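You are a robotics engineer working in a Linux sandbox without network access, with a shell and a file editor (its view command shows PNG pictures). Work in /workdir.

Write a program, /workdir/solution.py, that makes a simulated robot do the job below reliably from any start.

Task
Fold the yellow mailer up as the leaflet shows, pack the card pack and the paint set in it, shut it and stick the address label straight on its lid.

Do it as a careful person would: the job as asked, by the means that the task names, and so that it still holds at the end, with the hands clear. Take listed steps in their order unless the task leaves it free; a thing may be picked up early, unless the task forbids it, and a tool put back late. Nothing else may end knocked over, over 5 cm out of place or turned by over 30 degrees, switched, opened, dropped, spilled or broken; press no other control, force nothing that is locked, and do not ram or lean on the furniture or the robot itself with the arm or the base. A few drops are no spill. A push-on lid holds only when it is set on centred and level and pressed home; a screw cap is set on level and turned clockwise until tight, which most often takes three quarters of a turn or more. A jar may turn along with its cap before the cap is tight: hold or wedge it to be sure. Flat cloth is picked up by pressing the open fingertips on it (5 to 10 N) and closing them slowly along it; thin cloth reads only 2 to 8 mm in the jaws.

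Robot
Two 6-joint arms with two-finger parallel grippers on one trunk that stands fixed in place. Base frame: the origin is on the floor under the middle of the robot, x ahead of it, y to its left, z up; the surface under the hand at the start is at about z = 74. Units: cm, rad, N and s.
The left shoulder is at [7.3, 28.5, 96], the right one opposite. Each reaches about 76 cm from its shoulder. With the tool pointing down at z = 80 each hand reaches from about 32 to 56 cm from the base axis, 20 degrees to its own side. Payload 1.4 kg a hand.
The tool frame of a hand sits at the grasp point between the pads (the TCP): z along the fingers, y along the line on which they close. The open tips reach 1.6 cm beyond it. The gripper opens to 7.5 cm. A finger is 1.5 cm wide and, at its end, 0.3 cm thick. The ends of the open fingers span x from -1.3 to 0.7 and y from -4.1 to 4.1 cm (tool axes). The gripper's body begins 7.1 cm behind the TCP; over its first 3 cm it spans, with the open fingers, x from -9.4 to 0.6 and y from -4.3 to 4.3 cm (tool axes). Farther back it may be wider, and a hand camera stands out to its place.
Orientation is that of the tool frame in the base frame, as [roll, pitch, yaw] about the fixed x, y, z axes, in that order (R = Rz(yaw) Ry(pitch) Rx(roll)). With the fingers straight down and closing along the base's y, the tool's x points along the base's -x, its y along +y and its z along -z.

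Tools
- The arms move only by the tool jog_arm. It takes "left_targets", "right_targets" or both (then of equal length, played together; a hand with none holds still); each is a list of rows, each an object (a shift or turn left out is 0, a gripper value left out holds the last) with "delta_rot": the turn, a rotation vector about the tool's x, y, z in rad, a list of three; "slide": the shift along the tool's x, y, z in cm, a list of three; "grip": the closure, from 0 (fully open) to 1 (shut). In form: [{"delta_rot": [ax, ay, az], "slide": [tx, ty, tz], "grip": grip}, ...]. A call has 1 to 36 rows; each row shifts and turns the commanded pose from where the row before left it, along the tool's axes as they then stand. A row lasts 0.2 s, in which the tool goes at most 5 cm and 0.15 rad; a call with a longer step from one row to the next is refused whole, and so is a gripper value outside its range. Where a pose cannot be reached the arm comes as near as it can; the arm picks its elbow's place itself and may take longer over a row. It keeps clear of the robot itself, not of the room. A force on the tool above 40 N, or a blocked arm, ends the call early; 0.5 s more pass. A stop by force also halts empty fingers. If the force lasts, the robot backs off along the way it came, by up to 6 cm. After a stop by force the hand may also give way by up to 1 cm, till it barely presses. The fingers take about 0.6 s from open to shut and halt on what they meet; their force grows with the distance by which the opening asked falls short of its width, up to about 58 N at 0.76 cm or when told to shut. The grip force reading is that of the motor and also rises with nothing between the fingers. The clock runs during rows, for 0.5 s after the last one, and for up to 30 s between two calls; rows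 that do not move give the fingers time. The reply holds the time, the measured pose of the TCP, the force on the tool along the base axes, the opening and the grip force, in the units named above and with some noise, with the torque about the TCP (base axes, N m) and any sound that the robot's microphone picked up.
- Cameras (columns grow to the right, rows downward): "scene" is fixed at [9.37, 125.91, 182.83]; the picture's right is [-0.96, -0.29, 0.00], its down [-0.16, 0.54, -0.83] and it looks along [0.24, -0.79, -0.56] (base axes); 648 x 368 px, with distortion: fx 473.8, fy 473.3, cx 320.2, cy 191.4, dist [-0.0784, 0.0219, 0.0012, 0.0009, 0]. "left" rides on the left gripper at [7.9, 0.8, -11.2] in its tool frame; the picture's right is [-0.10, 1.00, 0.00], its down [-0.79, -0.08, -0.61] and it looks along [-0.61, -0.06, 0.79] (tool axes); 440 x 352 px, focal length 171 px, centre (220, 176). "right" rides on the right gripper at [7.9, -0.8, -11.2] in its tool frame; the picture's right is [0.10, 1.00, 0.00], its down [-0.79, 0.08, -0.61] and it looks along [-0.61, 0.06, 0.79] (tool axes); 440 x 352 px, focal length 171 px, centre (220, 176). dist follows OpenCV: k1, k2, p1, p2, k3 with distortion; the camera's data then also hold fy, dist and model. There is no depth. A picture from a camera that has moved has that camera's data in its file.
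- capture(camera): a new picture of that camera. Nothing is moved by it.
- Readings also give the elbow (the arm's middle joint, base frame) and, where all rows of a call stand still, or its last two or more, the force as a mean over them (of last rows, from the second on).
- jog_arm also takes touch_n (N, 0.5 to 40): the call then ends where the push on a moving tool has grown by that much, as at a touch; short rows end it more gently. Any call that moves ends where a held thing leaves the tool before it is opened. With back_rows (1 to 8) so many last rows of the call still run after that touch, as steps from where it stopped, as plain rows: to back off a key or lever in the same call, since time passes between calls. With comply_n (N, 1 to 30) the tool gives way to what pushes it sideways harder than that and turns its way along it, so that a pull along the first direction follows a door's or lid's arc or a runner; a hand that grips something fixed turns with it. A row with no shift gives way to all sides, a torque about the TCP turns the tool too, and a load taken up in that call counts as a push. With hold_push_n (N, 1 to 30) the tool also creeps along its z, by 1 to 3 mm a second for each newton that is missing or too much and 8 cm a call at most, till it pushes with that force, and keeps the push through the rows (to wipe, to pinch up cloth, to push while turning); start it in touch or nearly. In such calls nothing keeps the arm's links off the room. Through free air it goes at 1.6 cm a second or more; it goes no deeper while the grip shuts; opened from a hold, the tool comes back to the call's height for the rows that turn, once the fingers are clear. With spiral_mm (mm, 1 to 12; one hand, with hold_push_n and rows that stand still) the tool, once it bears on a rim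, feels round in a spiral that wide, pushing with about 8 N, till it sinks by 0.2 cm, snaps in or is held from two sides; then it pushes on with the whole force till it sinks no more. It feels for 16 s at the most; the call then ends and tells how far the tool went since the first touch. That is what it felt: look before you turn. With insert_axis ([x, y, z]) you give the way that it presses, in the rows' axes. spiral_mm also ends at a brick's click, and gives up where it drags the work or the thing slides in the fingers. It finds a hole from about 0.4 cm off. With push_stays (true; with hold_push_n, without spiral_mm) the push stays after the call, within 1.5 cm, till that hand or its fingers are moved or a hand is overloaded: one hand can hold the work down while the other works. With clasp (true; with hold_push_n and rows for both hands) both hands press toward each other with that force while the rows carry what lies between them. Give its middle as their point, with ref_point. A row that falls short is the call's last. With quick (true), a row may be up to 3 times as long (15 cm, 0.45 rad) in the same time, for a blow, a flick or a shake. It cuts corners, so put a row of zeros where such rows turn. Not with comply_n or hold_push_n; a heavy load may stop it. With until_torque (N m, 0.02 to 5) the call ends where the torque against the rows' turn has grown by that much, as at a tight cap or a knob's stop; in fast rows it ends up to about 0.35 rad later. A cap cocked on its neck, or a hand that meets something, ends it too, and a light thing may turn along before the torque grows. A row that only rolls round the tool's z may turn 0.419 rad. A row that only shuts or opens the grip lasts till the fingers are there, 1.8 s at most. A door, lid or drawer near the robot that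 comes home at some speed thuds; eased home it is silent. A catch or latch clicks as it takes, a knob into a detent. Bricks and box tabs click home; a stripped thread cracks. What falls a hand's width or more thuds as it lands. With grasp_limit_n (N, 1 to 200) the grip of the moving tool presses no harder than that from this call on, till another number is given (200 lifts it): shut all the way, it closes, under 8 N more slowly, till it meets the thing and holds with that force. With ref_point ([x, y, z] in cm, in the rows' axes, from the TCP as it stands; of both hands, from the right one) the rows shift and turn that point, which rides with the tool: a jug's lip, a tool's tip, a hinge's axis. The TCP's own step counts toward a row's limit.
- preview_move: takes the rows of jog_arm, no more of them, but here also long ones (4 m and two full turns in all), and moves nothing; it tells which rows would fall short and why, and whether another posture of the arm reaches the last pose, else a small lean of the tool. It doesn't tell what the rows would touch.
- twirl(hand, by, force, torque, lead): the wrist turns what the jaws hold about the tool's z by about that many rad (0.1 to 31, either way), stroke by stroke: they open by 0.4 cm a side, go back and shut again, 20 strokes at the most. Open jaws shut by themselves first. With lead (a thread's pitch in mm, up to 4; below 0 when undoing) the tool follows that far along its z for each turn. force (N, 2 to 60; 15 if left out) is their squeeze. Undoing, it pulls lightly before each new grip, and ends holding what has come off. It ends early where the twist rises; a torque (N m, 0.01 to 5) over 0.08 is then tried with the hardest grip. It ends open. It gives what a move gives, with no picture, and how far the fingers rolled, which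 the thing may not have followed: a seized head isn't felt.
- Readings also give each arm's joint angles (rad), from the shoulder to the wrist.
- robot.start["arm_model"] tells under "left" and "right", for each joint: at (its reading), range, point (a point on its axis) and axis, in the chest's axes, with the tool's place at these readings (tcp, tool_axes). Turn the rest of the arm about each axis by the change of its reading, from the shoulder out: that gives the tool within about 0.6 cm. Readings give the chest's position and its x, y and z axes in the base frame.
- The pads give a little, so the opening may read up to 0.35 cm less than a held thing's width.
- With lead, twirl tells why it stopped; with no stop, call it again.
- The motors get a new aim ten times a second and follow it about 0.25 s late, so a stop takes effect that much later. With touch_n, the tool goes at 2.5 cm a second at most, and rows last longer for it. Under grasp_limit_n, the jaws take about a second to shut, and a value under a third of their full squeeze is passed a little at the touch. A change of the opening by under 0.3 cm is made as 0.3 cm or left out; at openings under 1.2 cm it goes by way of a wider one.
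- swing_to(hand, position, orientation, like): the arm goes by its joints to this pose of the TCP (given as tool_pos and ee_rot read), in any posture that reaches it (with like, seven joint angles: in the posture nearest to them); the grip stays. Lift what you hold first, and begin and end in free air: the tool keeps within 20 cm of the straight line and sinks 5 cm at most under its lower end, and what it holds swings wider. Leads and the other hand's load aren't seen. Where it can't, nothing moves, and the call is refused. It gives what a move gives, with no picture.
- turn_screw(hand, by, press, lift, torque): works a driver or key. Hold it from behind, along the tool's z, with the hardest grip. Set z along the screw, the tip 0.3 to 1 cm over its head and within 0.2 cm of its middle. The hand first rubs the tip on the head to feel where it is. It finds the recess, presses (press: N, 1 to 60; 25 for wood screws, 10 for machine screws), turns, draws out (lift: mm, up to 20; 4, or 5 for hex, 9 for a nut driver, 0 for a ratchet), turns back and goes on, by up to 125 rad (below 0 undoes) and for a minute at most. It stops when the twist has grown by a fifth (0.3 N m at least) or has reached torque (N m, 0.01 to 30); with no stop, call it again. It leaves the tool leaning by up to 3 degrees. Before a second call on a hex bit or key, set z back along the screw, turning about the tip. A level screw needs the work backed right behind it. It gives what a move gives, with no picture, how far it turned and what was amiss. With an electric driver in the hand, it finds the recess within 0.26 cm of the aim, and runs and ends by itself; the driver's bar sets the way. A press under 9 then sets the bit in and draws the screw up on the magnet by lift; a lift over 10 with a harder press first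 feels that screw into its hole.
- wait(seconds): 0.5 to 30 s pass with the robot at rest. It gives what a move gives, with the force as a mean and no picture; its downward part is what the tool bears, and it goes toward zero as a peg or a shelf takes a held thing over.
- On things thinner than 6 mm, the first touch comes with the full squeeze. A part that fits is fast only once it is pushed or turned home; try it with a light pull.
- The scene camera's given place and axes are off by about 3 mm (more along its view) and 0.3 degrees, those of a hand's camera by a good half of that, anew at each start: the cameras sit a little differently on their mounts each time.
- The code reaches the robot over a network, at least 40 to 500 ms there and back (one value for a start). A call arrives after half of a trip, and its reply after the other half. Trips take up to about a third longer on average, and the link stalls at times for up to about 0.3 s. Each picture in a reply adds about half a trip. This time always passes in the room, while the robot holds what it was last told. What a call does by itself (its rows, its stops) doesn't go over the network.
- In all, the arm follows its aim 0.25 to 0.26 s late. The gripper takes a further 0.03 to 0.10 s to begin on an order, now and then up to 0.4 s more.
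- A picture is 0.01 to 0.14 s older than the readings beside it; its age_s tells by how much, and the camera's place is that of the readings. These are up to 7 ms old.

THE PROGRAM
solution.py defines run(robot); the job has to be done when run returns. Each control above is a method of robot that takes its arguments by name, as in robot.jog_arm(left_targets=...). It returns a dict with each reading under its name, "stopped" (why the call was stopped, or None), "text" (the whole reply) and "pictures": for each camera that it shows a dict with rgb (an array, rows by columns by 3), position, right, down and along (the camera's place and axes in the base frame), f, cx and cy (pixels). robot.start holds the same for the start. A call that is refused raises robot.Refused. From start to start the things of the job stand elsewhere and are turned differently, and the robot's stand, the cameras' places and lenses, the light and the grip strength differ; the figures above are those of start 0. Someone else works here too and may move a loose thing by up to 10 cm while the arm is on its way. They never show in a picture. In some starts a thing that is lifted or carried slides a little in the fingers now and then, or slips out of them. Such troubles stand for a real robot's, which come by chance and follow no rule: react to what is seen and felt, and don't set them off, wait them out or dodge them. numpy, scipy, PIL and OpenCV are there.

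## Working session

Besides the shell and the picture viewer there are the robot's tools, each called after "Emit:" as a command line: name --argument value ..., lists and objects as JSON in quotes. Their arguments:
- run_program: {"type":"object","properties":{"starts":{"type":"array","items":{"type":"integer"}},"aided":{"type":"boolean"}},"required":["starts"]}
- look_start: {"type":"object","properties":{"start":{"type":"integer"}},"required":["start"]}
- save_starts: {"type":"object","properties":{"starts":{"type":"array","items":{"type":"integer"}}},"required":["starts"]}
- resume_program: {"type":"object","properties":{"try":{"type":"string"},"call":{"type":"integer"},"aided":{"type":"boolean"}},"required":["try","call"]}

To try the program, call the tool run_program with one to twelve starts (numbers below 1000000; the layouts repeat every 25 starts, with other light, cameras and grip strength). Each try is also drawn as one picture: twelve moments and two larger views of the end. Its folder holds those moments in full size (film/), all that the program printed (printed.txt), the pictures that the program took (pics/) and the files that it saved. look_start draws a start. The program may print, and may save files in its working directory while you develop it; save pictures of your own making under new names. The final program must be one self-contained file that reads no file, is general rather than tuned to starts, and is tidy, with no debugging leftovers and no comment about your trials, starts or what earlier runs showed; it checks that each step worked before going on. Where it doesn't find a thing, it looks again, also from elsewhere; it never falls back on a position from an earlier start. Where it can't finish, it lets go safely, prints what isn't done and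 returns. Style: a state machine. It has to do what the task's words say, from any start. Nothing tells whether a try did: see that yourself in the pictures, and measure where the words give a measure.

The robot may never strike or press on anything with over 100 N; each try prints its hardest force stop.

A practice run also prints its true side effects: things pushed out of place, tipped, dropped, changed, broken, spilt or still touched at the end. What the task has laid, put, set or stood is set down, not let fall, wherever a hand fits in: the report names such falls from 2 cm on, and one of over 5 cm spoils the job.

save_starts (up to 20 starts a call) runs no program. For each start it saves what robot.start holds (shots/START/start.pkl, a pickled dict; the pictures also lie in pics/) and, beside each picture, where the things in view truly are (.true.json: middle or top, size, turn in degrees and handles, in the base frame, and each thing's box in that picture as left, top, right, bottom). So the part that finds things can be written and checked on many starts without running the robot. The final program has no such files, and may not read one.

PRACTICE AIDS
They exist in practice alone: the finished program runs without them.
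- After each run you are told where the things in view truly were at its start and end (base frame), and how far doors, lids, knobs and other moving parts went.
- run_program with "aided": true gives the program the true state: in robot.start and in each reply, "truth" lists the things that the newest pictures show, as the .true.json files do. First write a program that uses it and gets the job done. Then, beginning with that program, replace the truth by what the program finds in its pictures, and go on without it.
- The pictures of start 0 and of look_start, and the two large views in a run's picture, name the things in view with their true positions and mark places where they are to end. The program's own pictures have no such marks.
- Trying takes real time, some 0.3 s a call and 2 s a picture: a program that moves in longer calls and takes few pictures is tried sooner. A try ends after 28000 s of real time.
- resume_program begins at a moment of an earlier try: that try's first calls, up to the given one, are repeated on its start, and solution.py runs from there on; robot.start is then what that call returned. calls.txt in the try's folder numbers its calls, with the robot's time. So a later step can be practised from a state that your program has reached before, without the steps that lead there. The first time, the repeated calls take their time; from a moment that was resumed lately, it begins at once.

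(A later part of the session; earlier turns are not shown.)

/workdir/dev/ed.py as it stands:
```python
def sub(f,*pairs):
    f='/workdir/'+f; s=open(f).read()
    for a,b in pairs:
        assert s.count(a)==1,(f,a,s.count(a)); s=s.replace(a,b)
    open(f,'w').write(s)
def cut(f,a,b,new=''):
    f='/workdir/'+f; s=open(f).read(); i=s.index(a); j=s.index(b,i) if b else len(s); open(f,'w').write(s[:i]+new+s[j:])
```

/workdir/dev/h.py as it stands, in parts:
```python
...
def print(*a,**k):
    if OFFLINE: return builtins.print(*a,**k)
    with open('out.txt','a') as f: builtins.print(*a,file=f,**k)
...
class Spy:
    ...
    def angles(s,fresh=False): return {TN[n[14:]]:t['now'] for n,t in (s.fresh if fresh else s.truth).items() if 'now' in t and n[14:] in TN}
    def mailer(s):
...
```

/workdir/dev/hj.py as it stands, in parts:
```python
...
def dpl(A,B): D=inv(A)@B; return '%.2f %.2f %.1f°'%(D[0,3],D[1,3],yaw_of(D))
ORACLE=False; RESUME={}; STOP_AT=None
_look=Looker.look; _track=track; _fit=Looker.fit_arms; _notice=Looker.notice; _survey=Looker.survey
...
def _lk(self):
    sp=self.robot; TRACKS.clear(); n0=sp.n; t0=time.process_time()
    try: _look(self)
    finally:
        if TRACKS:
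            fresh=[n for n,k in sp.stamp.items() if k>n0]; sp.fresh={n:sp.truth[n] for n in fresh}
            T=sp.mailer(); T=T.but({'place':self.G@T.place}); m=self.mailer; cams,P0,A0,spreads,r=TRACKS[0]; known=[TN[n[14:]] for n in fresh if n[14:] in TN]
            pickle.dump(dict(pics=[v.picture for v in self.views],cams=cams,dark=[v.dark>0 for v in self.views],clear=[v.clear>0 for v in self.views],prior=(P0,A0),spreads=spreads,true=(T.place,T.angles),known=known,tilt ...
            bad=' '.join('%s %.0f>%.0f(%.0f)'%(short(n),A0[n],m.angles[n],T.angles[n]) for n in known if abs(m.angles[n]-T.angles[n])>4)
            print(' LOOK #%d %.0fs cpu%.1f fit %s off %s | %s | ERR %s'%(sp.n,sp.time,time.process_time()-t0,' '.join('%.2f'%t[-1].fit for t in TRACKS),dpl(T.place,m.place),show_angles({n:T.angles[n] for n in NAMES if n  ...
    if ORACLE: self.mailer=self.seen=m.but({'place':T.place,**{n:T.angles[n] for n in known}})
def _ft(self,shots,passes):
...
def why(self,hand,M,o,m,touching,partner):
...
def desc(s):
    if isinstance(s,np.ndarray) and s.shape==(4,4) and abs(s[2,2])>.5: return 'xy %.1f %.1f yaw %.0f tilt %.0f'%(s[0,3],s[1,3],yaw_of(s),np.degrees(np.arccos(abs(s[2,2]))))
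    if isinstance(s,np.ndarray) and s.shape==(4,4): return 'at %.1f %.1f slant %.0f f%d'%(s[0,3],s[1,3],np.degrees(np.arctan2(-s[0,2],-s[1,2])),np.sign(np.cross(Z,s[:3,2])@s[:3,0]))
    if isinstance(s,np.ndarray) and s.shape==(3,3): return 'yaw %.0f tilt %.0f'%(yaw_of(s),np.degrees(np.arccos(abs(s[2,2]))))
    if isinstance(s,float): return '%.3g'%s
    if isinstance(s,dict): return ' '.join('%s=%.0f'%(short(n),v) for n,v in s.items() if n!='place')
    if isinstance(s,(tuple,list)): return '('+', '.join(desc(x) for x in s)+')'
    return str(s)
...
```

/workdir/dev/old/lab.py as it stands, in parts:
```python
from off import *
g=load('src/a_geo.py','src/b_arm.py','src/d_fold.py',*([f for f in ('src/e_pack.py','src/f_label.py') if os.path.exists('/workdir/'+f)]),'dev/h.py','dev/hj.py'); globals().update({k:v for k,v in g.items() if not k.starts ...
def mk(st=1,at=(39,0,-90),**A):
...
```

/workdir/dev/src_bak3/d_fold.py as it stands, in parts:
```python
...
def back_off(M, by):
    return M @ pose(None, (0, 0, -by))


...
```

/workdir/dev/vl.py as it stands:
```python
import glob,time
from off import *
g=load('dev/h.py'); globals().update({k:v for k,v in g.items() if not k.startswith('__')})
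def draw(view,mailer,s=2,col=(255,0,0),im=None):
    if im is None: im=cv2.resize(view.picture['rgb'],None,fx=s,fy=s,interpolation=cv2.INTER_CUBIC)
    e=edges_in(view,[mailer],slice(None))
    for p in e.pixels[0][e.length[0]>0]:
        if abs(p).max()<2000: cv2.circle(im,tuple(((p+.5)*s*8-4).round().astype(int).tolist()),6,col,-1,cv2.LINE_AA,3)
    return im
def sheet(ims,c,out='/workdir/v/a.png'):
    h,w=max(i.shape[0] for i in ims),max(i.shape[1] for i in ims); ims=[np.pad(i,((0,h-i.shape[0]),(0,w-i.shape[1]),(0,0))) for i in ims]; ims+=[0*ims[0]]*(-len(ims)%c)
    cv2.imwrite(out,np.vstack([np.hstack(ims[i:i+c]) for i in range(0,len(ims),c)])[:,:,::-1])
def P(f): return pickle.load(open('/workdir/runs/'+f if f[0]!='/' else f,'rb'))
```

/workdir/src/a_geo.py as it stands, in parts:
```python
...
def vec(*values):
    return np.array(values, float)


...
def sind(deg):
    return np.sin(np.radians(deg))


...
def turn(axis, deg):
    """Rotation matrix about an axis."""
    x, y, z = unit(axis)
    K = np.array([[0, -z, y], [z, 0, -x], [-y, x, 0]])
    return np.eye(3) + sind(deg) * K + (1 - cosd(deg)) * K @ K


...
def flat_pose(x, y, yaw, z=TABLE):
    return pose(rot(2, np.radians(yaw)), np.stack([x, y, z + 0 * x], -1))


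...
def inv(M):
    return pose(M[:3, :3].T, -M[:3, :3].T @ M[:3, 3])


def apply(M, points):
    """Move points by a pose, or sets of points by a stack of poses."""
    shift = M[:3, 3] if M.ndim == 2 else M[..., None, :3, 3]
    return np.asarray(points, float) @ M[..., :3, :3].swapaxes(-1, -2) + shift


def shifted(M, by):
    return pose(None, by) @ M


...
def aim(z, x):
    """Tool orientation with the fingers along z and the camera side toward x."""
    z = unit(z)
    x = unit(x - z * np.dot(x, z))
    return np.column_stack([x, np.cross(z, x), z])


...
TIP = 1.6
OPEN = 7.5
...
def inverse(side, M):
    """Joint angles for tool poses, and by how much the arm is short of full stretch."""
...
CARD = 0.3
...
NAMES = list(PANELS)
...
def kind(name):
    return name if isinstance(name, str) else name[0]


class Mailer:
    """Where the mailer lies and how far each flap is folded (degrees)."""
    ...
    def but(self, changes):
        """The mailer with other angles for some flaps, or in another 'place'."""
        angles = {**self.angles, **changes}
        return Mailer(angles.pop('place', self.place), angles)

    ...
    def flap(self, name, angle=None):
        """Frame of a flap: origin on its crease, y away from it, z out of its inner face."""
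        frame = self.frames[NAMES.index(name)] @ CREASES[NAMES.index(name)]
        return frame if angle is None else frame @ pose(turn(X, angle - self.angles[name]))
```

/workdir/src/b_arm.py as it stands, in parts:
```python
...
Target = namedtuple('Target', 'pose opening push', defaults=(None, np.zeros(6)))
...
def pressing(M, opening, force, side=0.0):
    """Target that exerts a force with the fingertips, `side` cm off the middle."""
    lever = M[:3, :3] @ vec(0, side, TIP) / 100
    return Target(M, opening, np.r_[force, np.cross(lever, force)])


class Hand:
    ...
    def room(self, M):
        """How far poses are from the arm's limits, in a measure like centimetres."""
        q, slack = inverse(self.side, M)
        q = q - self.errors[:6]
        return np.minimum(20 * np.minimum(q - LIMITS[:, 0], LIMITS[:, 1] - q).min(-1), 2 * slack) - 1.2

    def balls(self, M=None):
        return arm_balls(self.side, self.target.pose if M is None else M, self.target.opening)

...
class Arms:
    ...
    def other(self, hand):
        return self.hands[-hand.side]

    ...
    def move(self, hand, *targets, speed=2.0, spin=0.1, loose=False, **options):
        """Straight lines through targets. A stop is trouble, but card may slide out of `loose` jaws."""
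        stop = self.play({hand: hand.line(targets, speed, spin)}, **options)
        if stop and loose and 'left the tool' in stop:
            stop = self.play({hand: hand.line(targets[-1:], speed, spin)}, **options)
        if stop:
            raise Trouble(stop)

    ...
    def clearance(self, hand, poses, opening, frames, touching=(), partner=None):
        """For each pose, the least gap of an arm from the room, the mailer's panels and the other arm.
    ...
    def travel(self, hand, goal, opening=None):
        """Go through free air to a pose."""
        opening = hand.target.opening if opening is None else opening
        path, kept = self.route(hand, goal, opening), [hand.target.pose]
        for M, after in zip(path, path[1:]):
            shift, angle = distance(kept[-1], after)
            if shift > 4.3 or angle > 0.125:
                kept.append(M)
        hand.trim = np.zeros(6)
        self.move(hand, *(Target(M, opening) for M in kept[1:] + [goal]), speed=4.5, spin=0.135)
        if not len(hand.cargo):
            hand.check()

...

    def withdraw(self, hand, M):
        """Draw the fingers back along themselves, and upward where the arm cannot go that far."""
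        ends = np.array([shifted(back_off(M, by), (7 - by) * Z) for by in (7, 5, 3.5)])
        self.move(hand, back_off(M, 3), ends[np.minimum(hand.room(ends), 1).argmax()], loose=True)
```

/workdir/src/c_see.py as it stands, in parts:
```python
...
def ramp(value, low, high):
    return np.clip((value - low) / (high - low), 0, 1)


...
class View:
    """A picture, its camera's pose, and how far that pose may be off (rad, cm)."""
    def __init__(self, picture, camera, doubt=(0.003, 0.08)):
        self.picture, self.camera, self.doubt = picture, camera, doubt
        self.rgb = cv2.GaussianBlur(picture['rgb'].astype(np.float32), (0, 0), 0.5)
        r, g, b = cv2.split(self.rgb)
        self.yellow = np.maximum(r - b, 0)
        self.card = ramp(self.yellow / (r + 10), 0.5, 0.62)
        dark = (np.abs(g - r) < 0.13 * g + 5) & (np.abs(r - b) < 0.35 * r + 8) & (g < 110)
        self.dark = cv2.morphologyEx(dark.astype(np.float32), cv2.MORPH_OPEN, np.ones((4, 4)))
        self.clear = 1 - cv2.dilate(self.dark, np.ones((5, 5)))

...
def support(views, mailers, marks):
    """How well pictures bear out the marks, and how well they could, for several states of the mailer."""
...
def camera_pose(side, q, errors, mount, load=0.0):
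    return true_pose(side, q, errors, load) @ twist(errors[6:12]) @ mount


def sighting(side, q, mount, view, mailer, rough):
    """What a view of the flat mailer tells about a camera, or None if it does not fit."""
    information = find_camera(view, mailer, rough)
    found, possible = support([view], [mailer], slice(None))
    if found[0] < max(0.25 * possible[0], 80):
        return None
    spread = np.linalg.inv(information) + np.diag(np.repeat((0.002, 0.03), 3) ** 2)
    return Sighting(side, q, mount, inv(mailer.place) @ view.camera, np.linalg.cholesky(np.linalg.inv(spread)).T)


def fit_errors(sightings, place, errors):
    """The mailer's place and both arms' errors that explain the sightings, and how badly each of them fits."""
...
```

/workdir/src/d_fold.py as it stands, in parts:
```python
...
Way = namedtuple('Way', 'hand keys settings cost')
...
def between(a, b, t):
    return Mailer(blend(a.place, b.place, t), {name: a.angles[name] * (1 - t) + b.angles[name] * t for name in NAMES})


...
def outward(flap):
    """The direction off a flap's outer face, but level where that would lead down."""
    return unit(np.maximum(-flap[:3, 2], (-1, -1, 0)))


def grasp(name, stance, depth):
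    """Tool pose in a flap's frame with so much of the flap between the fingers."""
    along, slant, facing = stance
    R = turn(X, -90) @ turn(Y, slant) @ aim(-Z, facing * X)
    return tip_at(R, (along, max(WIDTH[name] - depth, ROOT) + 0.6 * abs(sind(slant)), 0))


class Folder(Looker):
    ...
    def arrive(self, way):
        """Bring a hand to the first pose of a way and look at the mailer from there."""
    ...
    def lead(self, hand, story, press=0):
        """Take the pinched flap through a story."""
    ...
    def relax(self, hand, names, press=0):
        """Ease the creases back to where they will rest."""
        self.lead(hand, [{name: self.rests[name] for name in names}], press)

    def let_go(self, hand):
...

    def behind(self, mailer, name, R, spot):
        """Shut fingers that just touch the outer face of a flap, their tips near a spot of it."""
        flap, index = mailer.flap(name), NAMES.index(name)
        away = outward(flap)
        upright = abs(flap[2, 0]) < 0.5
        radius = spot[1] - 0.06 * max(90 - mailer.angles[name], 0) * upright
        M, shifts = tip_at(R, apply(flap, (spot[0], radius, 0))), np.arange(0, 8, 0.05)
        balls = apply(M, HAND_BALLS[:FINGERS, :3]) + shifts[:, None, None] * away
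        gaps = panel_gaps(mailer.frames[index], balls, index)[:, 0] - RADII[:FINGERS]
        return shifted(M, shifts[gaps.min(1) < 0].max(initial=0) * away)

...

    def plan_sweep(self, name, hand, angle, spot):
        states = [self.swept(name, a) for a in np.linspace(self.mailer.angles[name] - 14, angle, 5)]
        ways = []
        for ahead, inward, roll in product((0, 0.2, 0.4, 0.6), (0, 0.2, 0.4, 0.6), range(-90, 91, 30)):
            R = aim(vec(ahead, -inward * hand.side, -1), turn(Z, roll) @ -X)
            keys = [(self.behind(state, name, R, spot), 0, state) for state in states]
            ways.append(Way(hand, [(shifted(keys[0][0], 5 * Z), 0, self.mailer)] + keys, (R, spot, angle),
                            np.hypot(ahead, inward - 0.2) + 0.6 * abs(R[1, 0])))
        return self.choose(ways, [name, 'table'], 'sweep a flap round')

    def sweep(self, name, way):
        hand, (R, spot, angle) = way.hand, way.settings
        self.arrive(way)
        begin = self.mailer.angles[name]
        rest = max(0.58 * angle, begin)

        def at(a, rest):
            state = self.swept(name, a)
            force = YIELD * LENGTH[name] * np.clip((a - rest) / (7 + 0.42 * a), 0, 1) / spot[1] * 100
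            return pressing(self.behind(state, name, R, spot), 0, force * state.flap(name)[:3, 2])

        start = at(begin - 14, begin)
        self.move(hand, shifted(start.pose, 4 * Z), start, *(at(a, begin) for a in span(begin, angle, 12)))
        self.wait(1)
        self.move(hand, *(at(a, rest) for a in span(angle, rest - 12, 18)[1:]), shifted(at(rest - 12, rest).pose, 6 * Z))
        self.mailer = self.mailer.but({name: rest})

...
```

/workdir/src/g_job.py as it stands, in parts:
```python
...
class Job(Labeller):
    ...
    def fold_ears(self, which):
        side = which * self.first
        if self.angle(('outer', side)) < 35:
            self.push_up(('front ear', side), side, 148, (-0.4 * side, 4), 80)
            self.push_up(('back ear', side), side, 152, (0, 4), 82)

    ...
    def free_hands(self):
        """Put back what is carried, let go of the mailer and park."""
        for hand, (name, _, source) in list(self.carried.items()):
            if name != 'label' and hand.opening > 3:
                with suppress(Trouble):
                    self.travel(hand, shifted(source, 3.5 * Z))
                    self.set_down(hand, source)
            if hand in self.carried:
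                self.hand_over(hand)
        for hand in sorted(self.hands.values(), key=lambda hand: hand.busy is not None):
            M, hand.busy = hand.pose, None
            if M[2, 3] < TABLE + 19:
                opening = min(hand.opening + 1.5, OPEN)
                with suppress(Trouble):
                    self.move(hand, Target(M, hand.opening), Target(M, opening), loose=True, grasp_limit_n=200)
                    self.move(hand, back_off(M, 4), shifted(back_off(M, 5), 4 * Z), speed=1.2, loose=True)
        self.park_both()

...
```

```bash
cd /workdir; ls runs/069_start21 | head -30; head -c 1500 runs/069_start21/calls.txt; sed -n '88,93p' runs/069_start21/calls.txt | cut -c1-600; sed -n '/#82 /,/#94/p' runs/069_start11/out.txt | cut -c1-180; grep -n -i -A14 "def sweep\|ear" dev/old/x5.py | head -80
```

```text
cal_0023.pkl
cal_0055.pkl
calls.txt
ck_0.pkl
ck_5.pkl
ck_55.pkl
film
film.png
look_0058.pkl
look_0069.pkl
look_0078.pkl
look_0082.pkl
look_0094.pkl
look_0096.pkl
look_0098.pkl
look_0100.pkl
out.txt
pics
printed.txt
solution.py
thing_0023_c.pkl
thing_0023_l.pkl
thing_0023_p.pkl
thing_0055_c.pkl
thing_0055_l.pkl
thing_0055_p.pkl
1 2.8 s jog_arm
2 5.6 s jog_arm
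3 5.8 s capture
4 5.9 s capture
5 6.0 s capture
6 6.9 s capture
7 7.0 s capture
8 10.0 s jog_arm
9 10.1 s capture
10 15.3 s jog_arm
11 15.4 s capture
12 17.1 s jog_arm
13 17.1 s capture
14 21.4 s jog_arm
15 24.3 s jog_arm
16 24.4 s capture
17 27.8 s jog_arm
18 27.9 s capture
19 33.9 s jog_arm
20 34.0 s capture
21 37.2 s jog_arm
22 37.3 s capture
23 37.4 s capture
24 46.0 s jog_arm
25 46.1 s capture
26 48.0 s jog_arm
27 48.1 s capture
28 51.4 s jog_arm
29 51.5 s capture
30 54.6 s jog_arm
31 54.6 s capture
32 59.7 s jog_arm
33 59.8 s capture
34 64.4 s jog_arm
35 64.5 s capture
36 69.1 s jog_arm
37 69.2 s capture
38 71.7 s jog_arm
39 75.4 s jog_arm
40 75.5 s capture
41 77.6 s jog_arm
42 77.6 s capture
43 84.0 s jog_arm
44 84.0 s capture
45 86.3 s jog_arm
46 86.4 s capture
47 93.9 s jog_arm
48 94.0 s capture
49 101.1 s jog_arm
50 101.1 s capture
51 107.4 s jog_arm
52 107.5 s capture
53 110.4 s jog_arm
54 110.5 s capture
55 110.6 s capture
56 131.4 s jog_arm
57 131.4 s capture
58 131.6 s capture
59 133.2 s jog_arm
60 134.0 s jog_arm
61 134.8 s jog_arm
62 135.6 s jog_arm
63 137.2 s jog_arm
64 138.5 s jog_arm
65 139.6 s wait
66 143.8 s jog_arm
67 145.8 s jog_arm
68 145.9 s capture
69 146.0 s capture
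70 147.5 s jog_arm
71 148.3 s jog_arm
72 149.9 s jog_arm
73 151.2 s jog_arm
74 152.3 s wait
75 155.9 s jog_arm
76 157.8 s jog_arm
77 157.8 s capture
78 158.0 s capture
79 162.2 s jog_arm
80 166.1 s jog_arm
81 166.2 s capture
82 166.3 s capture
83 168.0 s j88 176.4 s jog_arm
89 178.4 s jog_arm
90 180.0 s jog_arm
91 180.8 s jog_arm
92 184.0 s jog_arm
93 184.1 s capture
 LOOK #82 166s cpu0.3 fit 0.39 off 0.07 0.09 -0.0° | fr=27 | ERR  
#83 168s l [-4.5 -9.4 1.6] m[0.01 0.02 0.03] 0.2° F [-1 -2 0] o4.65 
#84 170s l [-4.5 -8.9 1.2] m[0.01 0.3 0.08] 0.6° F [-0 2 -0] o2.42 fr=23 |box -0.0 0.8 0.0 -0° t0 
#85 171s l [-4.3 -8.6 2.2] m[0.15 1.06 1.04] 2.8° F [-0 -1 4] o1.33 fr=33 |box -0.1 0.9 -0.1 1° t0 
#86 172s l [-4.3 -6.8 4.5] m[0.16 0.68 1.09] 2.2° F [-1 -3 1] o0.24 fr=57 ba=4 |box 0.2 0.9 0.5 1° t4 
#88 176s l [-4.5 -6.8 3.8] m[0.03 0.66 0.34] 1.8° F [-0 1 1] o0.24 fr=61 ba=1 |box -0.1 1.0 0.0 0° t1 
#89 178s l [-4.5 -8.5 2.7] m[0.01 0.59 0.74] 11.9° F [0 -1 2] o0.24 fr=41 |box -0.1 0.4 -0.1 0° t0 a pose was out of reach
Could not make room to crease: a pose was out of reach.
#90 179s l [-4.6 -8.8 2.4] m[-0.12 -0.32 -0.33] 1.2° F [-1 -0 1] o1.78 fr=31 |box -0.1 0.4 0.0 -1° t0 
#91 181s l [-4.9 -12.2 5.1] m[-0.44 -0.04 -4.96] 2.5° F [1 2 -2] o1.78 a pose was out of reach
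#92 185s l [-30.9 -19.7 19.5] m[-0.1 -0.21 0.06] 0.5° F [0 -0 -2] o0.00 
 LOOK #94 185s cpu0.9 fit 0.39 off -0.01 0.09 0.0° |  | ERR  
20:def sweeps(s): return [('front',160,(-4*s,4.8),76),(('front ear',s),148,(-.4*s,4),80),(('back ear',s),152,(0,4),82)]
21-def s_sweeps(job,h,s):
22-    for n,a,spot,need in sweeps(s):
23-        for k in range(2):
24-            if job.mailer.angles[n]<need: job.sweep(n,held(job,h,lambda:job.plan_sweep(n,h,a,spot))); done(job,h,'swept')
25-def s_nudge(job,h,s):
26-    job.sweep('front',held(job,h,lambda:job.plan_sweep('front',h,97,(-4*s,4.8)))); done(job,h,'nudged')
27-def s_lift(job,h,s):
28-    o,i=('outer',s),('inner',s)
29-    w=held(job,h,lambda:job.plan_pinch(i,[h],[0,2*s,-2*s],[[{o:48,i:t-48},{o:96,i:t-96}] for t in (120,108,96)],slants=[s*a for a in (0,12,25,35,45)])); job.pinch(i,w)
30-    job.lead(h,w.settings[-1]); job.relax(h,[o,i]); job.let_go(h); done(job,h,'lifted')
31-def p_hoist(job,h,s):
32:    e=('back ear',s); b0=job.mailer.angles['back']
33-    return job.plan_pinch(e,[h],[s,0],[[{'back':b}] for b in (95,87,79,71,62,54) if b0+35<b<b0+65 or b0>37 and b==95],depth=2.8,slants=[-s*a for a in (0,10,20,30,40,50)])
34-def s_brace(job,h,s):
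35-    w=job.plan_pinch('front',[h],[-5*s],[[{'front':89}]],slants=[-s*a for a in (15,25)]); job.pinch('front',w); job.lead(h,w.settings[-1],press=3); job.lead(h,[{}],press=10); checkpoint(job,'braced')
36-def s_hoist(job,h,s):
37:    e=('back ear',s); o=job.other(h)
38-    for k in range(5):
39-        w=p_hoist(job,h,s); job.pinch(e,w)
40-        if w.settings[-1][0]['back']>90: break
41-        job.lead(h,w.settings[-1],press=3); job.relax(h,['back',e],2); job.let_go(h); done(job,h,'hoisted')
42-    job.lead(h,[{}],press=4); job.relax(o,['front'],2); job.let_go(o); job.park(o)
43-    job.lead(h,w.settings[-1],press=4); job.lead(h,[{'back':97}],press=9); job.mailer=job.mailer.but({'back':90}); checkpoint(job,'back up')
44-def s_roll(job,h,s):
45-    o=job.other(h)
46-    if s>0: job.lead(o,[{'back':88}],press=9)
47-    job.roll(s,job.plan_roll(h,s)); done(job,h,'squeezed')
48-def s_seat(job,h,s):
49-    o=job.other(h)
50-    if s>0: job.jaws(h,1.5); job.lead(o,[{'back':97}],press=9)
51-    if not OFFLINE: job.seat(h,s)
52:    if OFFLINE: job.mailer=job.mailer.but({(p,s):90 for p in ('outer','rim','inner','front ear','back ear')}); job.move(h,Target(job.over_wall(s,1.6),1.6))
53-    job.let_go(o)
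54-    job.move(h,Target(job.over_wall(s,1,1,3.5),1.8),loose=True); job.move(h,pressing(job.over_wall(s,.9,1,3.5),0,-5*Z),loose=True)
55-    done(job,h,'rolled')
56-def s_pack(job,n):
57-    for k in range(4):
58-        try: w=job.plan_pack(n); job.pick(n,w); job.stow(n,w.hand,w.settings[1]); break
59-        except Trouble as e:
60-            print('trouble',e); h=w.hand; h.cargo=np.zeros((0,4)); job.move(h,Target(shifted(h.target.pose,3*Z),OPEN)); job.park(h); job.look(h)
61-    done(job,w.hand,'packed')
62-    print(n,apply(inv(job.mailer.place),job.goods[n][:3,3]),wrap(yaw_of(inv(job.mailer.place)@job.goods[n]),180))
63-def s_wing(job,h,s):
64-    job.floor=[(3.2,y,CARD+1.8) for y in (-1,-2.8)]; n=('wing',s)
65-    for k in range(2):
66-        if job.mailer.angles[n]<87: job.sweep(n,job.steadied(h,lambda:job.plan_sweep(n,h,156,(s,4)),15)); done(job,h,'wing')
--
71:s_pre(j,R,('back ear',1),[0,1,-1],50);s_pre(j,L,('back ear',-1),[0,1,-1],50);s_pre(j,R,('inner',1),[0,2,-2],55);s_pre(j,L,('inner',-1),[0,2,-2],55)
72-s_sweeps(j,R,1);s_lift(j,R,1);j.lift_off(L);s_brace(j,R,1);s_hoist(j,L,-1)
73-s_roll(j,R,1);s_seat(j,R,1);s_sweeps(j,L,-1);s_lift(j,L,-1);s_roll(j,L,-1);s_seat(j,L,-1);j.let_go(L);done(j,L,'box')
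74-s_pack(j,'card pack');s_pack(j,'paint set');s_wing(j,R,1);s_wing(j,L,-1);s_tuck(j);s_shut(j)""".replace('\n',';').split(';')]
75-PLANS={0:PLAN,1:PLAN}
76-FROM=('063_start1',504,24)
77-def main(robot):
78-    job=restore(robot,*FROM[:2]) if FROM and not OFFLINE else fresh_job(robot); job.clicks=0; L,R=job.hands[1],job.hands[-1]
79-    job.goods=goods_of(job.robot.truth)
80-    for h in (L,R):
81-        if not hasattr(h,'checks'): h.cargo=np.zeros((0,4)); h.rebase()
82-    if OFFLINE and FROM[2]>18: job.mailer=Mailer(flat_pose(40.4,-1.1,-92),{n:90 for n in NAMES if n not in('base','lid','tuck') and n[0]!='wing'}).but({('wing',1):92,('wing',-1):92,'tuck':64} if FROM[2]>23 else {})
83-    for f in PLANS[VAR][FROM[2] if FROM and (not OFFLINE or FROM[2]>18) else 0:]: f(job,L,R)
```

```bash
cd /workdir/dev; cat > tc3.py <<'E'
from vl import *
ims=[]
L=[('069_start2/cal_0023.pkl',3),('069_start2/cal_0023.pkl',1),('069_start8/cal_0023.pkl',1),('069_start6/cal_0023.pkl',0)]
pics=[P(f)['shots'][i][3] for f,i in L]+[P('069_start1/look_0244.pkl')['pics'][0],P('069_start11/look_0311.pkl')['pics'][1]]
for pic in pics:
    v=View(pic,np.eye(4)); r,g_,b=cv2.split(v.rgb)
    k=(np.minimum(r,g_)-b)/(g_+10)
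    ims+= [pic['rgb'],cv2.applyColorMap((np.clip((k-.2)/.5,0,1)*255).astype(np.uint8),cv2.COLORMAP_JET)[:,:,::-1]]
sheet(ims,4)
E
python3 tc3.py
```

```text
(no output)
```

View /workdir/v/a.png

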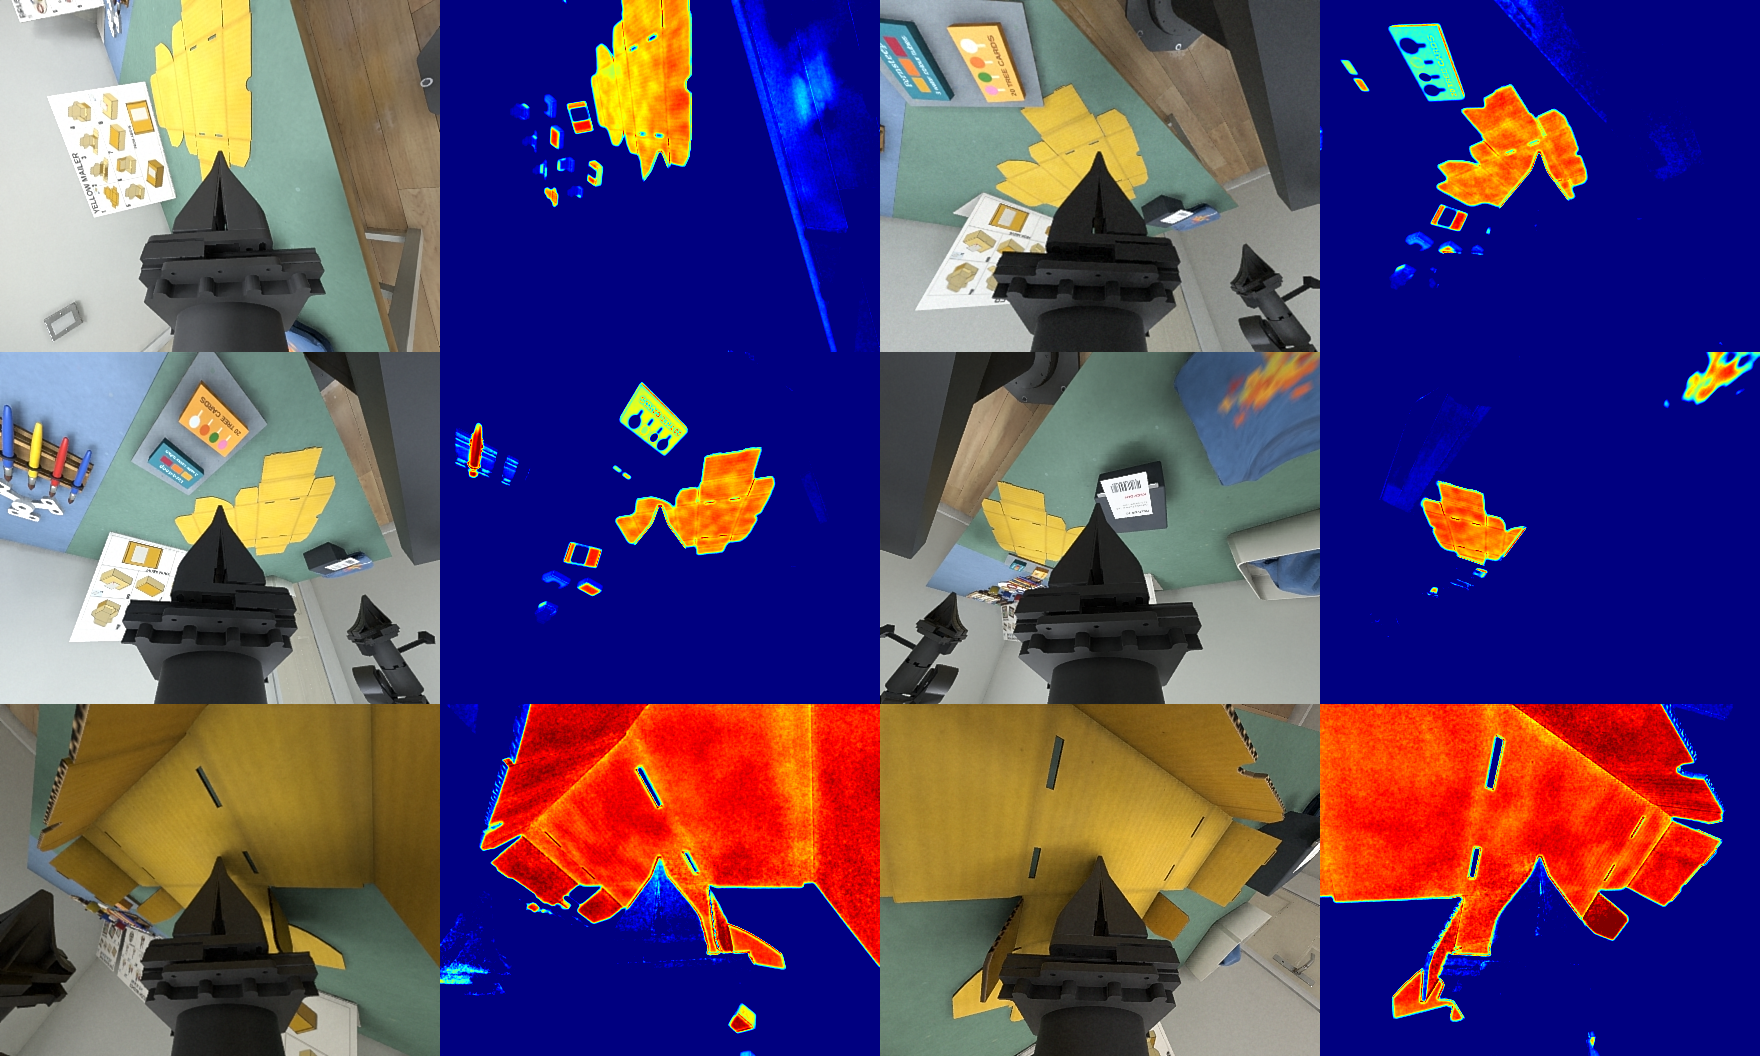

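```bash
cd /workdir/dev; cat > t7.py <<'E'
from vl import *
g['_register']()
job,_,_=P('069_start21/ck_55.pkl')
h=job.hands[1]
for a in (70,60,55,50,45,40,34):
    m=Mailer(flat_pose(37,7,-90),{'front':a}); M=m.flap('front')@grasp('front',(4.5,0,1),2.0)
    print(a,why(job,h,M,.3,m,['front','table'],None),inverse(1,M)[0],M[:3,3])
E
python3 t7.py
```

```text
Traceback (most recent call last):
  File "/workdir/dev/t7.py", line 7, in <module>
    print(a,why(job,h,M,.3,m,['front','table'],None),inverse(1,M)[0],M[:3,3])
            ^^^
NameError: name 'why' is not defined. Did you mean: 'Way'?
```

```bash
cd /workdir/dev; sed -i "s#g=load('dev/h.py')#g=load('dev/h.py','dev/hj.py')#" vl.py; python3 t7.py
```

```text
70 Lfe/finger4:3.7 trunk/body:4.7 [ 0.92  0.32  2.33  0.28  1.85 -0.68] [29.16 11.5  79.45]
60 trunk/body:2.3 Lfe/finger4:3.7 [ 1.02  0.31  2.45  0.08  2.01 -0.61] [28.27 11.5  79.03]
55 trunk/body:0.8 Lfe/finger4:3.7 [ 1.08  0.33  2.5  -0.01  2.1  -0.58] [27.86 11.5  78.77]
50 trunk/body:-0.8 Lfe/finger4:3.7 [ 1.13  0.36  2.55 -0.11  2.19 -0.55] [27.46 11.5  78.47]
45 trunk/body:-2.4 Lfe/finger4:3.7 [ 1.18  0.41  2.58 -0.21  2.28 -0.52] [27.1  11.5  78.14]
40 trunk/body:-3.6 Lfe/finger4:3.7 [ 1.23  0.48  2.61 -0.32  2.38 -0.5 ] [26.77 11.5  77.78]
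34 trunk/body:-4.7 Lfe/finger4:3.7 [ 1.29  0.57  2.62 -0.44  2.49 -0.48] [26.41 11.5  77.3 ]
```

```bash
cd /workdir/dev; cat ed.py; cp -r ../src src_bak4; python3 - <<'E'
from ed import *
sub('src/c_see.py',
("""        self.yellow = np.maximum(r - b, 0)
        self.card = ramp(self.yellow / (r + 10), 0.5, 0.62)
        dark = (np.abs(g - r) < 0.13 * g + 5) & (np.abs(r - b) < 0.35 * r + 8) & (g < 110)
""","""        self.yellow = np.maximum(np.minimum(r, g) - b, 0)
        self.card = ramp(self.yellow / (g + 10), 0.36, 0.48)
        dark = (g - r < 0.13 * g + 5) & (b - r < 0.35 * r + 8) & (self.card == 0) & (r + g < np.where(r > 1.15 * g, 130, 220))
"""))
E
cat > tc4.py <<'E'
from vl import *
for f in sorted(glob.glob('/workdir/runs/069*/cal_00[2-5]*.pkl')):
    d=P(f); m=Mailer(d['place']); errors=d['errors']; out=[]
    for rough in (True,False):
        S=[]; sup=[]
        for side,q,mount,pic in d['shots']:
            v=View(pic,camera_pose(side,q,errors[side],mount)); s=sighting(side,q,mount,v,m,rough); fo,po=support([v],[m],slice(None)); sup.append('%.0f%s'%(100*fo[0]/(po[0]+1),'' if s else '*%d'%po[0]))
            if s: S.append(s)
        place,errors,mis=fit_errors(S,m.place,errors); m=Mailer(place)
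    print(f[-22:],' '.join(sup),'| misfit',np.sort(mis)[-4:].round(1),'gauge',dpl(d['true'],place))
E
python3 tc4.py
```

```text
def sub(f,*pairs):
    f='/workdir/'+f; s=open(f).read()
    for a,b in pairs:
        assert s.count(a)==1,(f,a,s.count(a)); s=s.replace(a,b)
    open(f,'w').write(s)
def cut(f,a,b,new=''):
    f='/workdir/'+f; s=open(f).read(); i=s.index(a); j=s.index(b,i) if b else len(s); open(f,'w').write(s[:i]+new+s[j:])
69_start1/cal_0023.pkl 47 37 72 74 73 71 58 67 47 36 | misfit [0.4 0.5 0.6 0.8] gauge 1.13 -0.35 -1.5°
69_start1/cal_0058.pkl 47 37 72 74 73 71 58 67 47 36 72 54 65 70 57 54 61 43 75 51 76 42 50 47 42 39 | misfit [1.  1.1 1.5 1.7] gauge 1.04 -0.36 -1.4°
9_start11/cal_0023.pkl 47 59 60 50 69 72 53 62 47 59 | misfit [0.5 0.6 0.6 0.8] gauge -0.71 -0.81 1.4°
9_start11/cal_0056.pkl 47 59 60 50 69 72 53 62 47 59 68 59 42 59 64 43 57 78 56 76 57 59 54 62 40 58 | misfit [0.9 1.  1.  1.1] gauge -0.71 -0.68 1.4°
69_start2/cal_0023.pkl 35 55 53 51 69 62 50 58 35 56 | misfit [0.4 0.4 0.5 0.7] gauge 1.18 -0.79 -0.5°
69_start2/cal_0044.pkl 34 56 63 63 50 58 52 71 35 54 | misfit [0.4 0.4 0.4 0.8] gauge 0.76 -0.82 0.1°
9_start21/cal_0023.pkl 45 40 65 57 68 58 57 71 46 40 | misfit [0.5 0.6 0.6 0.6] gauge 0.06 -0.45 0.2°
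9_start21/cal_0055.pkl 45 40 65 57 68 58 57 71 46 40 64 35 45 61 34 56 72 66 64 67 45 70 53 62 45 38 | misfit [1.1 1.1 1.1 1.3] gauge -0.02 -0.48 0.0°
69_start6/cal_0023.pkl 39 36 86 58 73 54 53 72 39 36 | misfit [0.4 0.4 0.5 0.7] gauge -0.85 -1.03 0.7°
69_start6/cal_0046.pkl 42 37 78 56 65 55 58 68 41 37 | misfit [0.4 0.4 0.6 0.7] gauge -0.90 -0.93 0.8°
69_start8/cal_0023.pkl 53 50 72 56 69 77 60 61 52 50 | misfit [0.4 0.4 0.5 0.5] gauge -0.33 -1.29 1.1°
69_start8/cal_0044.pkl 52 49 74 60 67 68 66 60 52 50 | misfit [0.5 0.6 0.7 0.7] gauge -0.57 -1.27 1.4°
```

```bash
cd /workdir/dev; python3 - <<'E'
from ed import *
sub('src/c_see.py',("max(0.25 * possible[0], 80)","max(0.15 * possible[0], 60)"))
cut('src/b_arm.py',"    def withdraw(self, hand, M):",None,'''    def leeway(self, hand, poses, opening, mailer):
        """How far poses are from the arm's limits and from all that is not between or under the fingers."""
        touching = [*NAMES, *self.obstacles.keys() - {'trunk'}]
        return np.minimum(hand.room(poses), self.clearance(hand, poses, opening, mailer.frames, touching, self.other(hand).balls()))

    def withdraw(self, hand, M):
        """Draw the fingers back along themselves, and upward where the arm cannot go that far."""
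        backs = (7, 5, 3.5, 2, 0)
        ways = np.array([(back_off(M, min(by, 3)), shifted(back_off(M, by), (7 - by) * Z)) for by in backs])
        rooms = self.leeway(hand, ways.reshape(-1, 4, 4), hand.target.opening, self.mailer).reshape(-1, 2).min(1)
        self.move(hand, *ways[np.argmax(np.minimum(rooms, 0.5) + 0.02 * vec(*backs))], loose=True)
''')
sub('src/b_arm.py',("self.move(hand, *(Target(M, opening) for M in kept[1:] + [goal]), speed=4.5, spin=0.135)",
"""self.move(hand, *kept[1:3], *(Target(M, opening) for M in kept[3:] + [goal]), speed=4.5, spin=0.135)"""))
sub('src/d_fold.py',
('''        """Ease the creases back to where they will rest."""
        self.lead(hand, [{name: self.rests[name] for name in names}], press)
''','''        """Ease the creases back to where they will rest, as far as the arm has room."""
        (held, hold), rested = hand.busy, self.mailer.but({name: self.rests[name] for name in names})
        for share in (1, 0.75, 0.5, 0.25, 0):
            state = between(self.mailer, rested, share)
            if self.leeway(hand, (state.flap(held) @ hold)[None], CARD, state) > 0.3:
                break
        self.lead(hand, [state.angles], press)
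        self.mailer = rested
'''),
('''    def behind(self, mailer, name, R, spot):
        """Shut fingers that just touch the outer face of a flap, their tips near a spot of it."""
        flap, index = mailer.flap(name), NAMES.index(name)
        away = outward(flap)
''','''    def behind(self, mailer, name, stance, spot):
        """Shut fingers that just touch the outer face of a flap, their tips near a spot of it."""
        flap, index, (pointing, lean, roll) = mailer.flap(name), NAMES.index(name), stance
        away = outward(flap)
        R = aim(pointing - lean * away, turn(Z, roll) @ -X)
'''),
('''    def plan_sweep(self, name, hand, angle, spot):
''','''    def plan_sweep(self, name, hand, angle, spot):
        """An ear jams on the table if its wall is pushed over, so the fingers lean to touch it low down."""
        lean = 0.35 * (kind(name) == 'front ear' and 'front' not in self.locked)
'''),
('''            R = aim(vec(ahead, -inward * hand.side, -1), turn(Z, roll) @ -X)
            keys = [(self.behind(state, name, R, spot), 0, state) for state in states]
            ways.append(Way(hand, [(shifted(keys[0][0], 5 * Z), 0, self.mailer)] + keys, (R, spot, angle),
                            np.hypot(ahead, inward - 0.2) + 0.6 * abs(R[1, 0])))
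''','''            stance = vec(ahead, -inward * hand.side, -1), lean, roll
            keys = [(self.behind(state, name, stance, spot), 0, state) for state in states]
            stand_off = max(-apply(inv(state.flap(name)) @ M, TIP * Z)[2] for M, _, state in keys[:2])
            ways.append(Way(hand, [(shifted(keys[0][0], 5 * Z), 0, self.mailer)] + keys, (stance, spot, angle),
                            np.hypot(ahead, inward - 0.2) + (3 * max(stand_off - 0.6, 0) if lean else 0.6 * abs(sind(roll)))))
'''),
("hand, (R, spot, angle) = way.hand, way.settings\n        self.arrive(way)\n        begin","hand, (stance, spot, angle) = way.hand, way.settings\n        self.arrive(way)\n        begin"),
("pressing(self.behind(state, name, R, spot), 0,","pressing(self.behind(state, name, stance, spot), 0,"))
sub('src/g_job.py',("148, (-0.4 * side, 4), 80)","148, (-1.6 * side, 4), 80)"),
("""                opening = min(hand.opening + 1.5, OPEN)
                with suppress(Trouble):
                    self.move(hand, Target(M, hand.opening), Target(M, opening), loose=True, grasp_limit_n=200)
                    self.move(hand, back_off(M, 4), shifted(back_off(M, 5), 4 * Z), speed=1.2, loose=True)
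""","""                gape = Target(M, min(hand.opening + 2.5, OPEN))
                with suppress(Trouble):
                    self.move(hand, Target(M, hand.opening), gape, gape, loose=True, grasp_limit_n=200)
                    self.withdraw(hand, M)
"""))
sub('dev/hj.py',("    if isinstance(s,float): return","    if isinstance(s,np.ndarray) and s.shape==(3,): return '%.1f/%.1f'%tuple(s[:2])\n    if isinstance(s,float): return"))
E
cat dry.py; cat all; python3 dry.py -v 1 11 2>&1 | grep -E "sweep|END|Could|^[0-9]" | cut -c1-170 | head -40
```

```text
"dry run of the state machine on a layout, without pictures: dry.py [-v] starts..."
from off import *
import time,traceback
g=load('dev/h.py','dev/hj.py'); globals().update({k:v for k,v in g.items() if not k.startswith('__') and k!='print'})
V='-v' in sys.argv; g['VERBOSE']=False; g['QUIET']=not V
FAR=json.load(open('/workdir/dev/table.json'))
class Dry(Job):
    def look(s): s.seen=s.mailer
    def notice(s,name,expected=None): return expected,True
    def seek(s,name,expected=None): return expected if expected is not None else true_thing(s.T,name)
    def grip(s,hand,name,hold): Job.grip(s,hand,name,hold)
    def seat(s,hand,side):
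        s.move(hand,Target(s.over_wall(side,1.6),1.6))
    def pick(s,name,way): s.robot.robot.thing=SIZES[name][1]; Job.pick(s,name,way)
    def hand_over(s,hand): s.robot.robot.thing=None; Job.hand_over(s,hand)
    def drag(s,path):
        Job.drag(s,path); s.drags.append(pl(s.mailer.place)+''.join(' '+short(n) for n in HANDLES if s.angle(n)>10))
def one(st):
    T=truth(st); job=Dry(Spy(Fake(g,st))); job.drags=[]; job.T=T; t=T['yellow mailer']; job.mailer=Mailer(flat_pose(*t['centre'][:2],t['yaw']))
    for n in SIZES: job.things[n]=true_thing(T,n)
    g['free_table']=lambda v:FAR[str(st)]; job.survey(); job.park_both(); t0=time.time(); marks=[]
    def ck(job,tag):
        marks.append((tag,time.time()-t0,job.robot.time))
        if V: print('==',tag,'cpu %.0f t %.0f'%marks[-1][1:],pl(job.mailer.place),show_angles(job.mailer.angles))
    g['checkpoint']=ck; print('start',st,pl(job.mailer.place),FAR[str(st)])
    try: undone=work(job,'make room to crease')
    except Exception: print(traceback.format_exc()[-400:]); undone='crash'
    print('  drags',job.drags,'| undone',undone,'cpu %.0f sim %.0f'%(time.time()-t0,job.robot.time),flush=True)
if __name__=='__main__':
  for a in sys.argv[1:]:
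    if a!='-v': one(int(a))
#!/bin/bash
cd /workdir/dev; A=${1:-"0 2 3 4 5 6 7 8 9 10 11 12"}; B=${2:-"1 13 14 15 16 17 18 19 20 21 22 23 24"}
(timeout 570 python3 dry.py $A > /tmp/d1.txt 2>&1 &  timeout 570 python3 dry.py $B > /tmp/d2.txt 2>&1; wait); cat /tmp/d1.txt /tmp/d2.txt | uniq -c | sed 's/^ *1 //; s/Could not //' | cut -c1-200 | head -120
 > sweep a flap round right ((0.0/0.0, 0, 90), (-4, 4.8), 160) cost 1.2 k2 Rfe/finger4:4.2 trunk/body:7.4
 > sweep a flap round right ((0.0/0.4, 0, -30), (-4, 4.8), 160) cost 2.8 k1 Rfe/finger5:0.5 trunk/cam:0.6
 > sweep a flap round right ((0.2/0.6, 0.35, 90), (-1.6, 4), 148) cost 2.6 k5 Ri/cam:0.6 other:1.3
 > sweep a flap round right ((0.0/0.2, 0.35, 90), (-1.6, 4), 148) cost 1.2 k2 fr/finger5:1.6 trunk/link1:6.4
 > sweep a flap round right ((0.0/0.2, 0.35, 90), (-1.6, 4), 148) cost 1.2 k2 fr/finger5:1.6 trunk/link1:6.4
 > sweep a flap round right ((0.0/0.2, 0, 0), (0, 4), 152) cost 0.7 k5 ba/finger0:2.5 reach:7.0
 > sweep a flap round left ((0.2/-0.4, 0, -90), (1.6, 4), 148) cost 2.3 k3 fr/finger5:1.4 feeder/cam:5.3
 > sweep a flap round left ((0.4/-0.4, 0, -90), (0, 4), 152) cost 2.7 k3 Lfe/finger2:1.1 feeder/cam:4.8
 > sweep a flap round left ((0.4/-0.4, 0, -90), (0, 4), 152) cost 2.7 k3 Lfe/finger2:1.1 feeder/cam:4.8
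 > sweep a flap round left ((0.4/-0.4, 0, -90), (0, 4), 152) cost 2.7 k3 Lfe/finger2:1.1 feeder/cam:4.8
 > sweep a flap round right ((0.6/0.0, 0, -60), (1, 4), 156) cost 2.2 k1 tu/body:1.7 j6:9.8
 > sweep a flap round right ((0.6/0.4, 0, -30), (1, 4), 156) cost 2.4 k5 li/finger9:1.3 other:1.7
 > sweep a flap round left ((0.6/0.0, 0, 60), (-1, 4), 156) cost 2.3 k5 li/finger1:1.7 j6:6.9
 > sweep a flap round left ((0.4/-0.2, 0, 60), (-1, 4), 156) cost 2.4 k5 li/finger1:1.3 other:1.7
 > sweep a flap round left ((0.0/-0.2, 0, -90), (4, 4.8), 160) cost 1.2 k1 Lfe/finger7:3.1 trunk/body:4.7
 > sweep a flap round left ((0.0/-0.2, 0, -90), (4, 4.8), 160) cost 1.4 k5 other:2.2 Lfe/finger0:4.3
 > sweep a flap round left ((0.0/-0.2, 0.35, -90), (1.6, 4), 148) cost 1.3 k2 fr/finger5:1.5 trunk/link1:5.3
 > sweep a flap round left ((0.0/-0.2, 0, 0), (0, 4), 152) cost 0.7 k5 ba/finger0:2.5 reach:3.5
 > sweep a flap round right ((0.4/0.2, 0, 30), (-1.6, 4), 148) cost 2.1 k4 fr/finger7:1.4 other:4.7
 > sweep a flap round right ((0.2/0.2, 0, -90), (0, 4), 152) cost 2.3 k3 Rfe/finger1:1.3 other:3.5
 > sweep a flap round right ((0.6/0.2, 0, -30), (1, 4), 156) cost 2.1 k5 li/finger1:1.6 trunk/cam:13.9
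 > sweep a flap round right ((0.2/0.4, 0, -90), (1, 4), 156) cost 2.2 k5 li/finger0:1.4 j6:3.6
 > sweep a flap round left ((0.6/0.0, 0, 60), (-1, 4), 156) cost 2.4 k5 li/finger1:1.6 j6:4.0
 > sweep a flap round left ((0.6/-0.2, 0, 60), (-1, 4), 156) cost 2.5 k5 li/finger1:1.4 other:2.1
```

```bash
cd /workdir/dev; python3 - <<'E'
from ed import *
sub('dev/hj.py',("    if ORACLE: self.mailer=self.seen=m.but({'place':T.place,**{n:T.angles[n] for n in known}})",
"    if ORACLE: self.mailer=self.seen=Mailer(T.place,{**A0,**{n:T.angles[n] for n in known}}); self.unsure*=0"),
("    try: _look(self)\n    finally:","    try: _look(self)\n    except Trouble:\n        if not ORACLE: raise\n    finally:"))
E
echo "ORACLE=True" > oracle.py; ./mk dev/oracle.py
```

```text
(no output)
```

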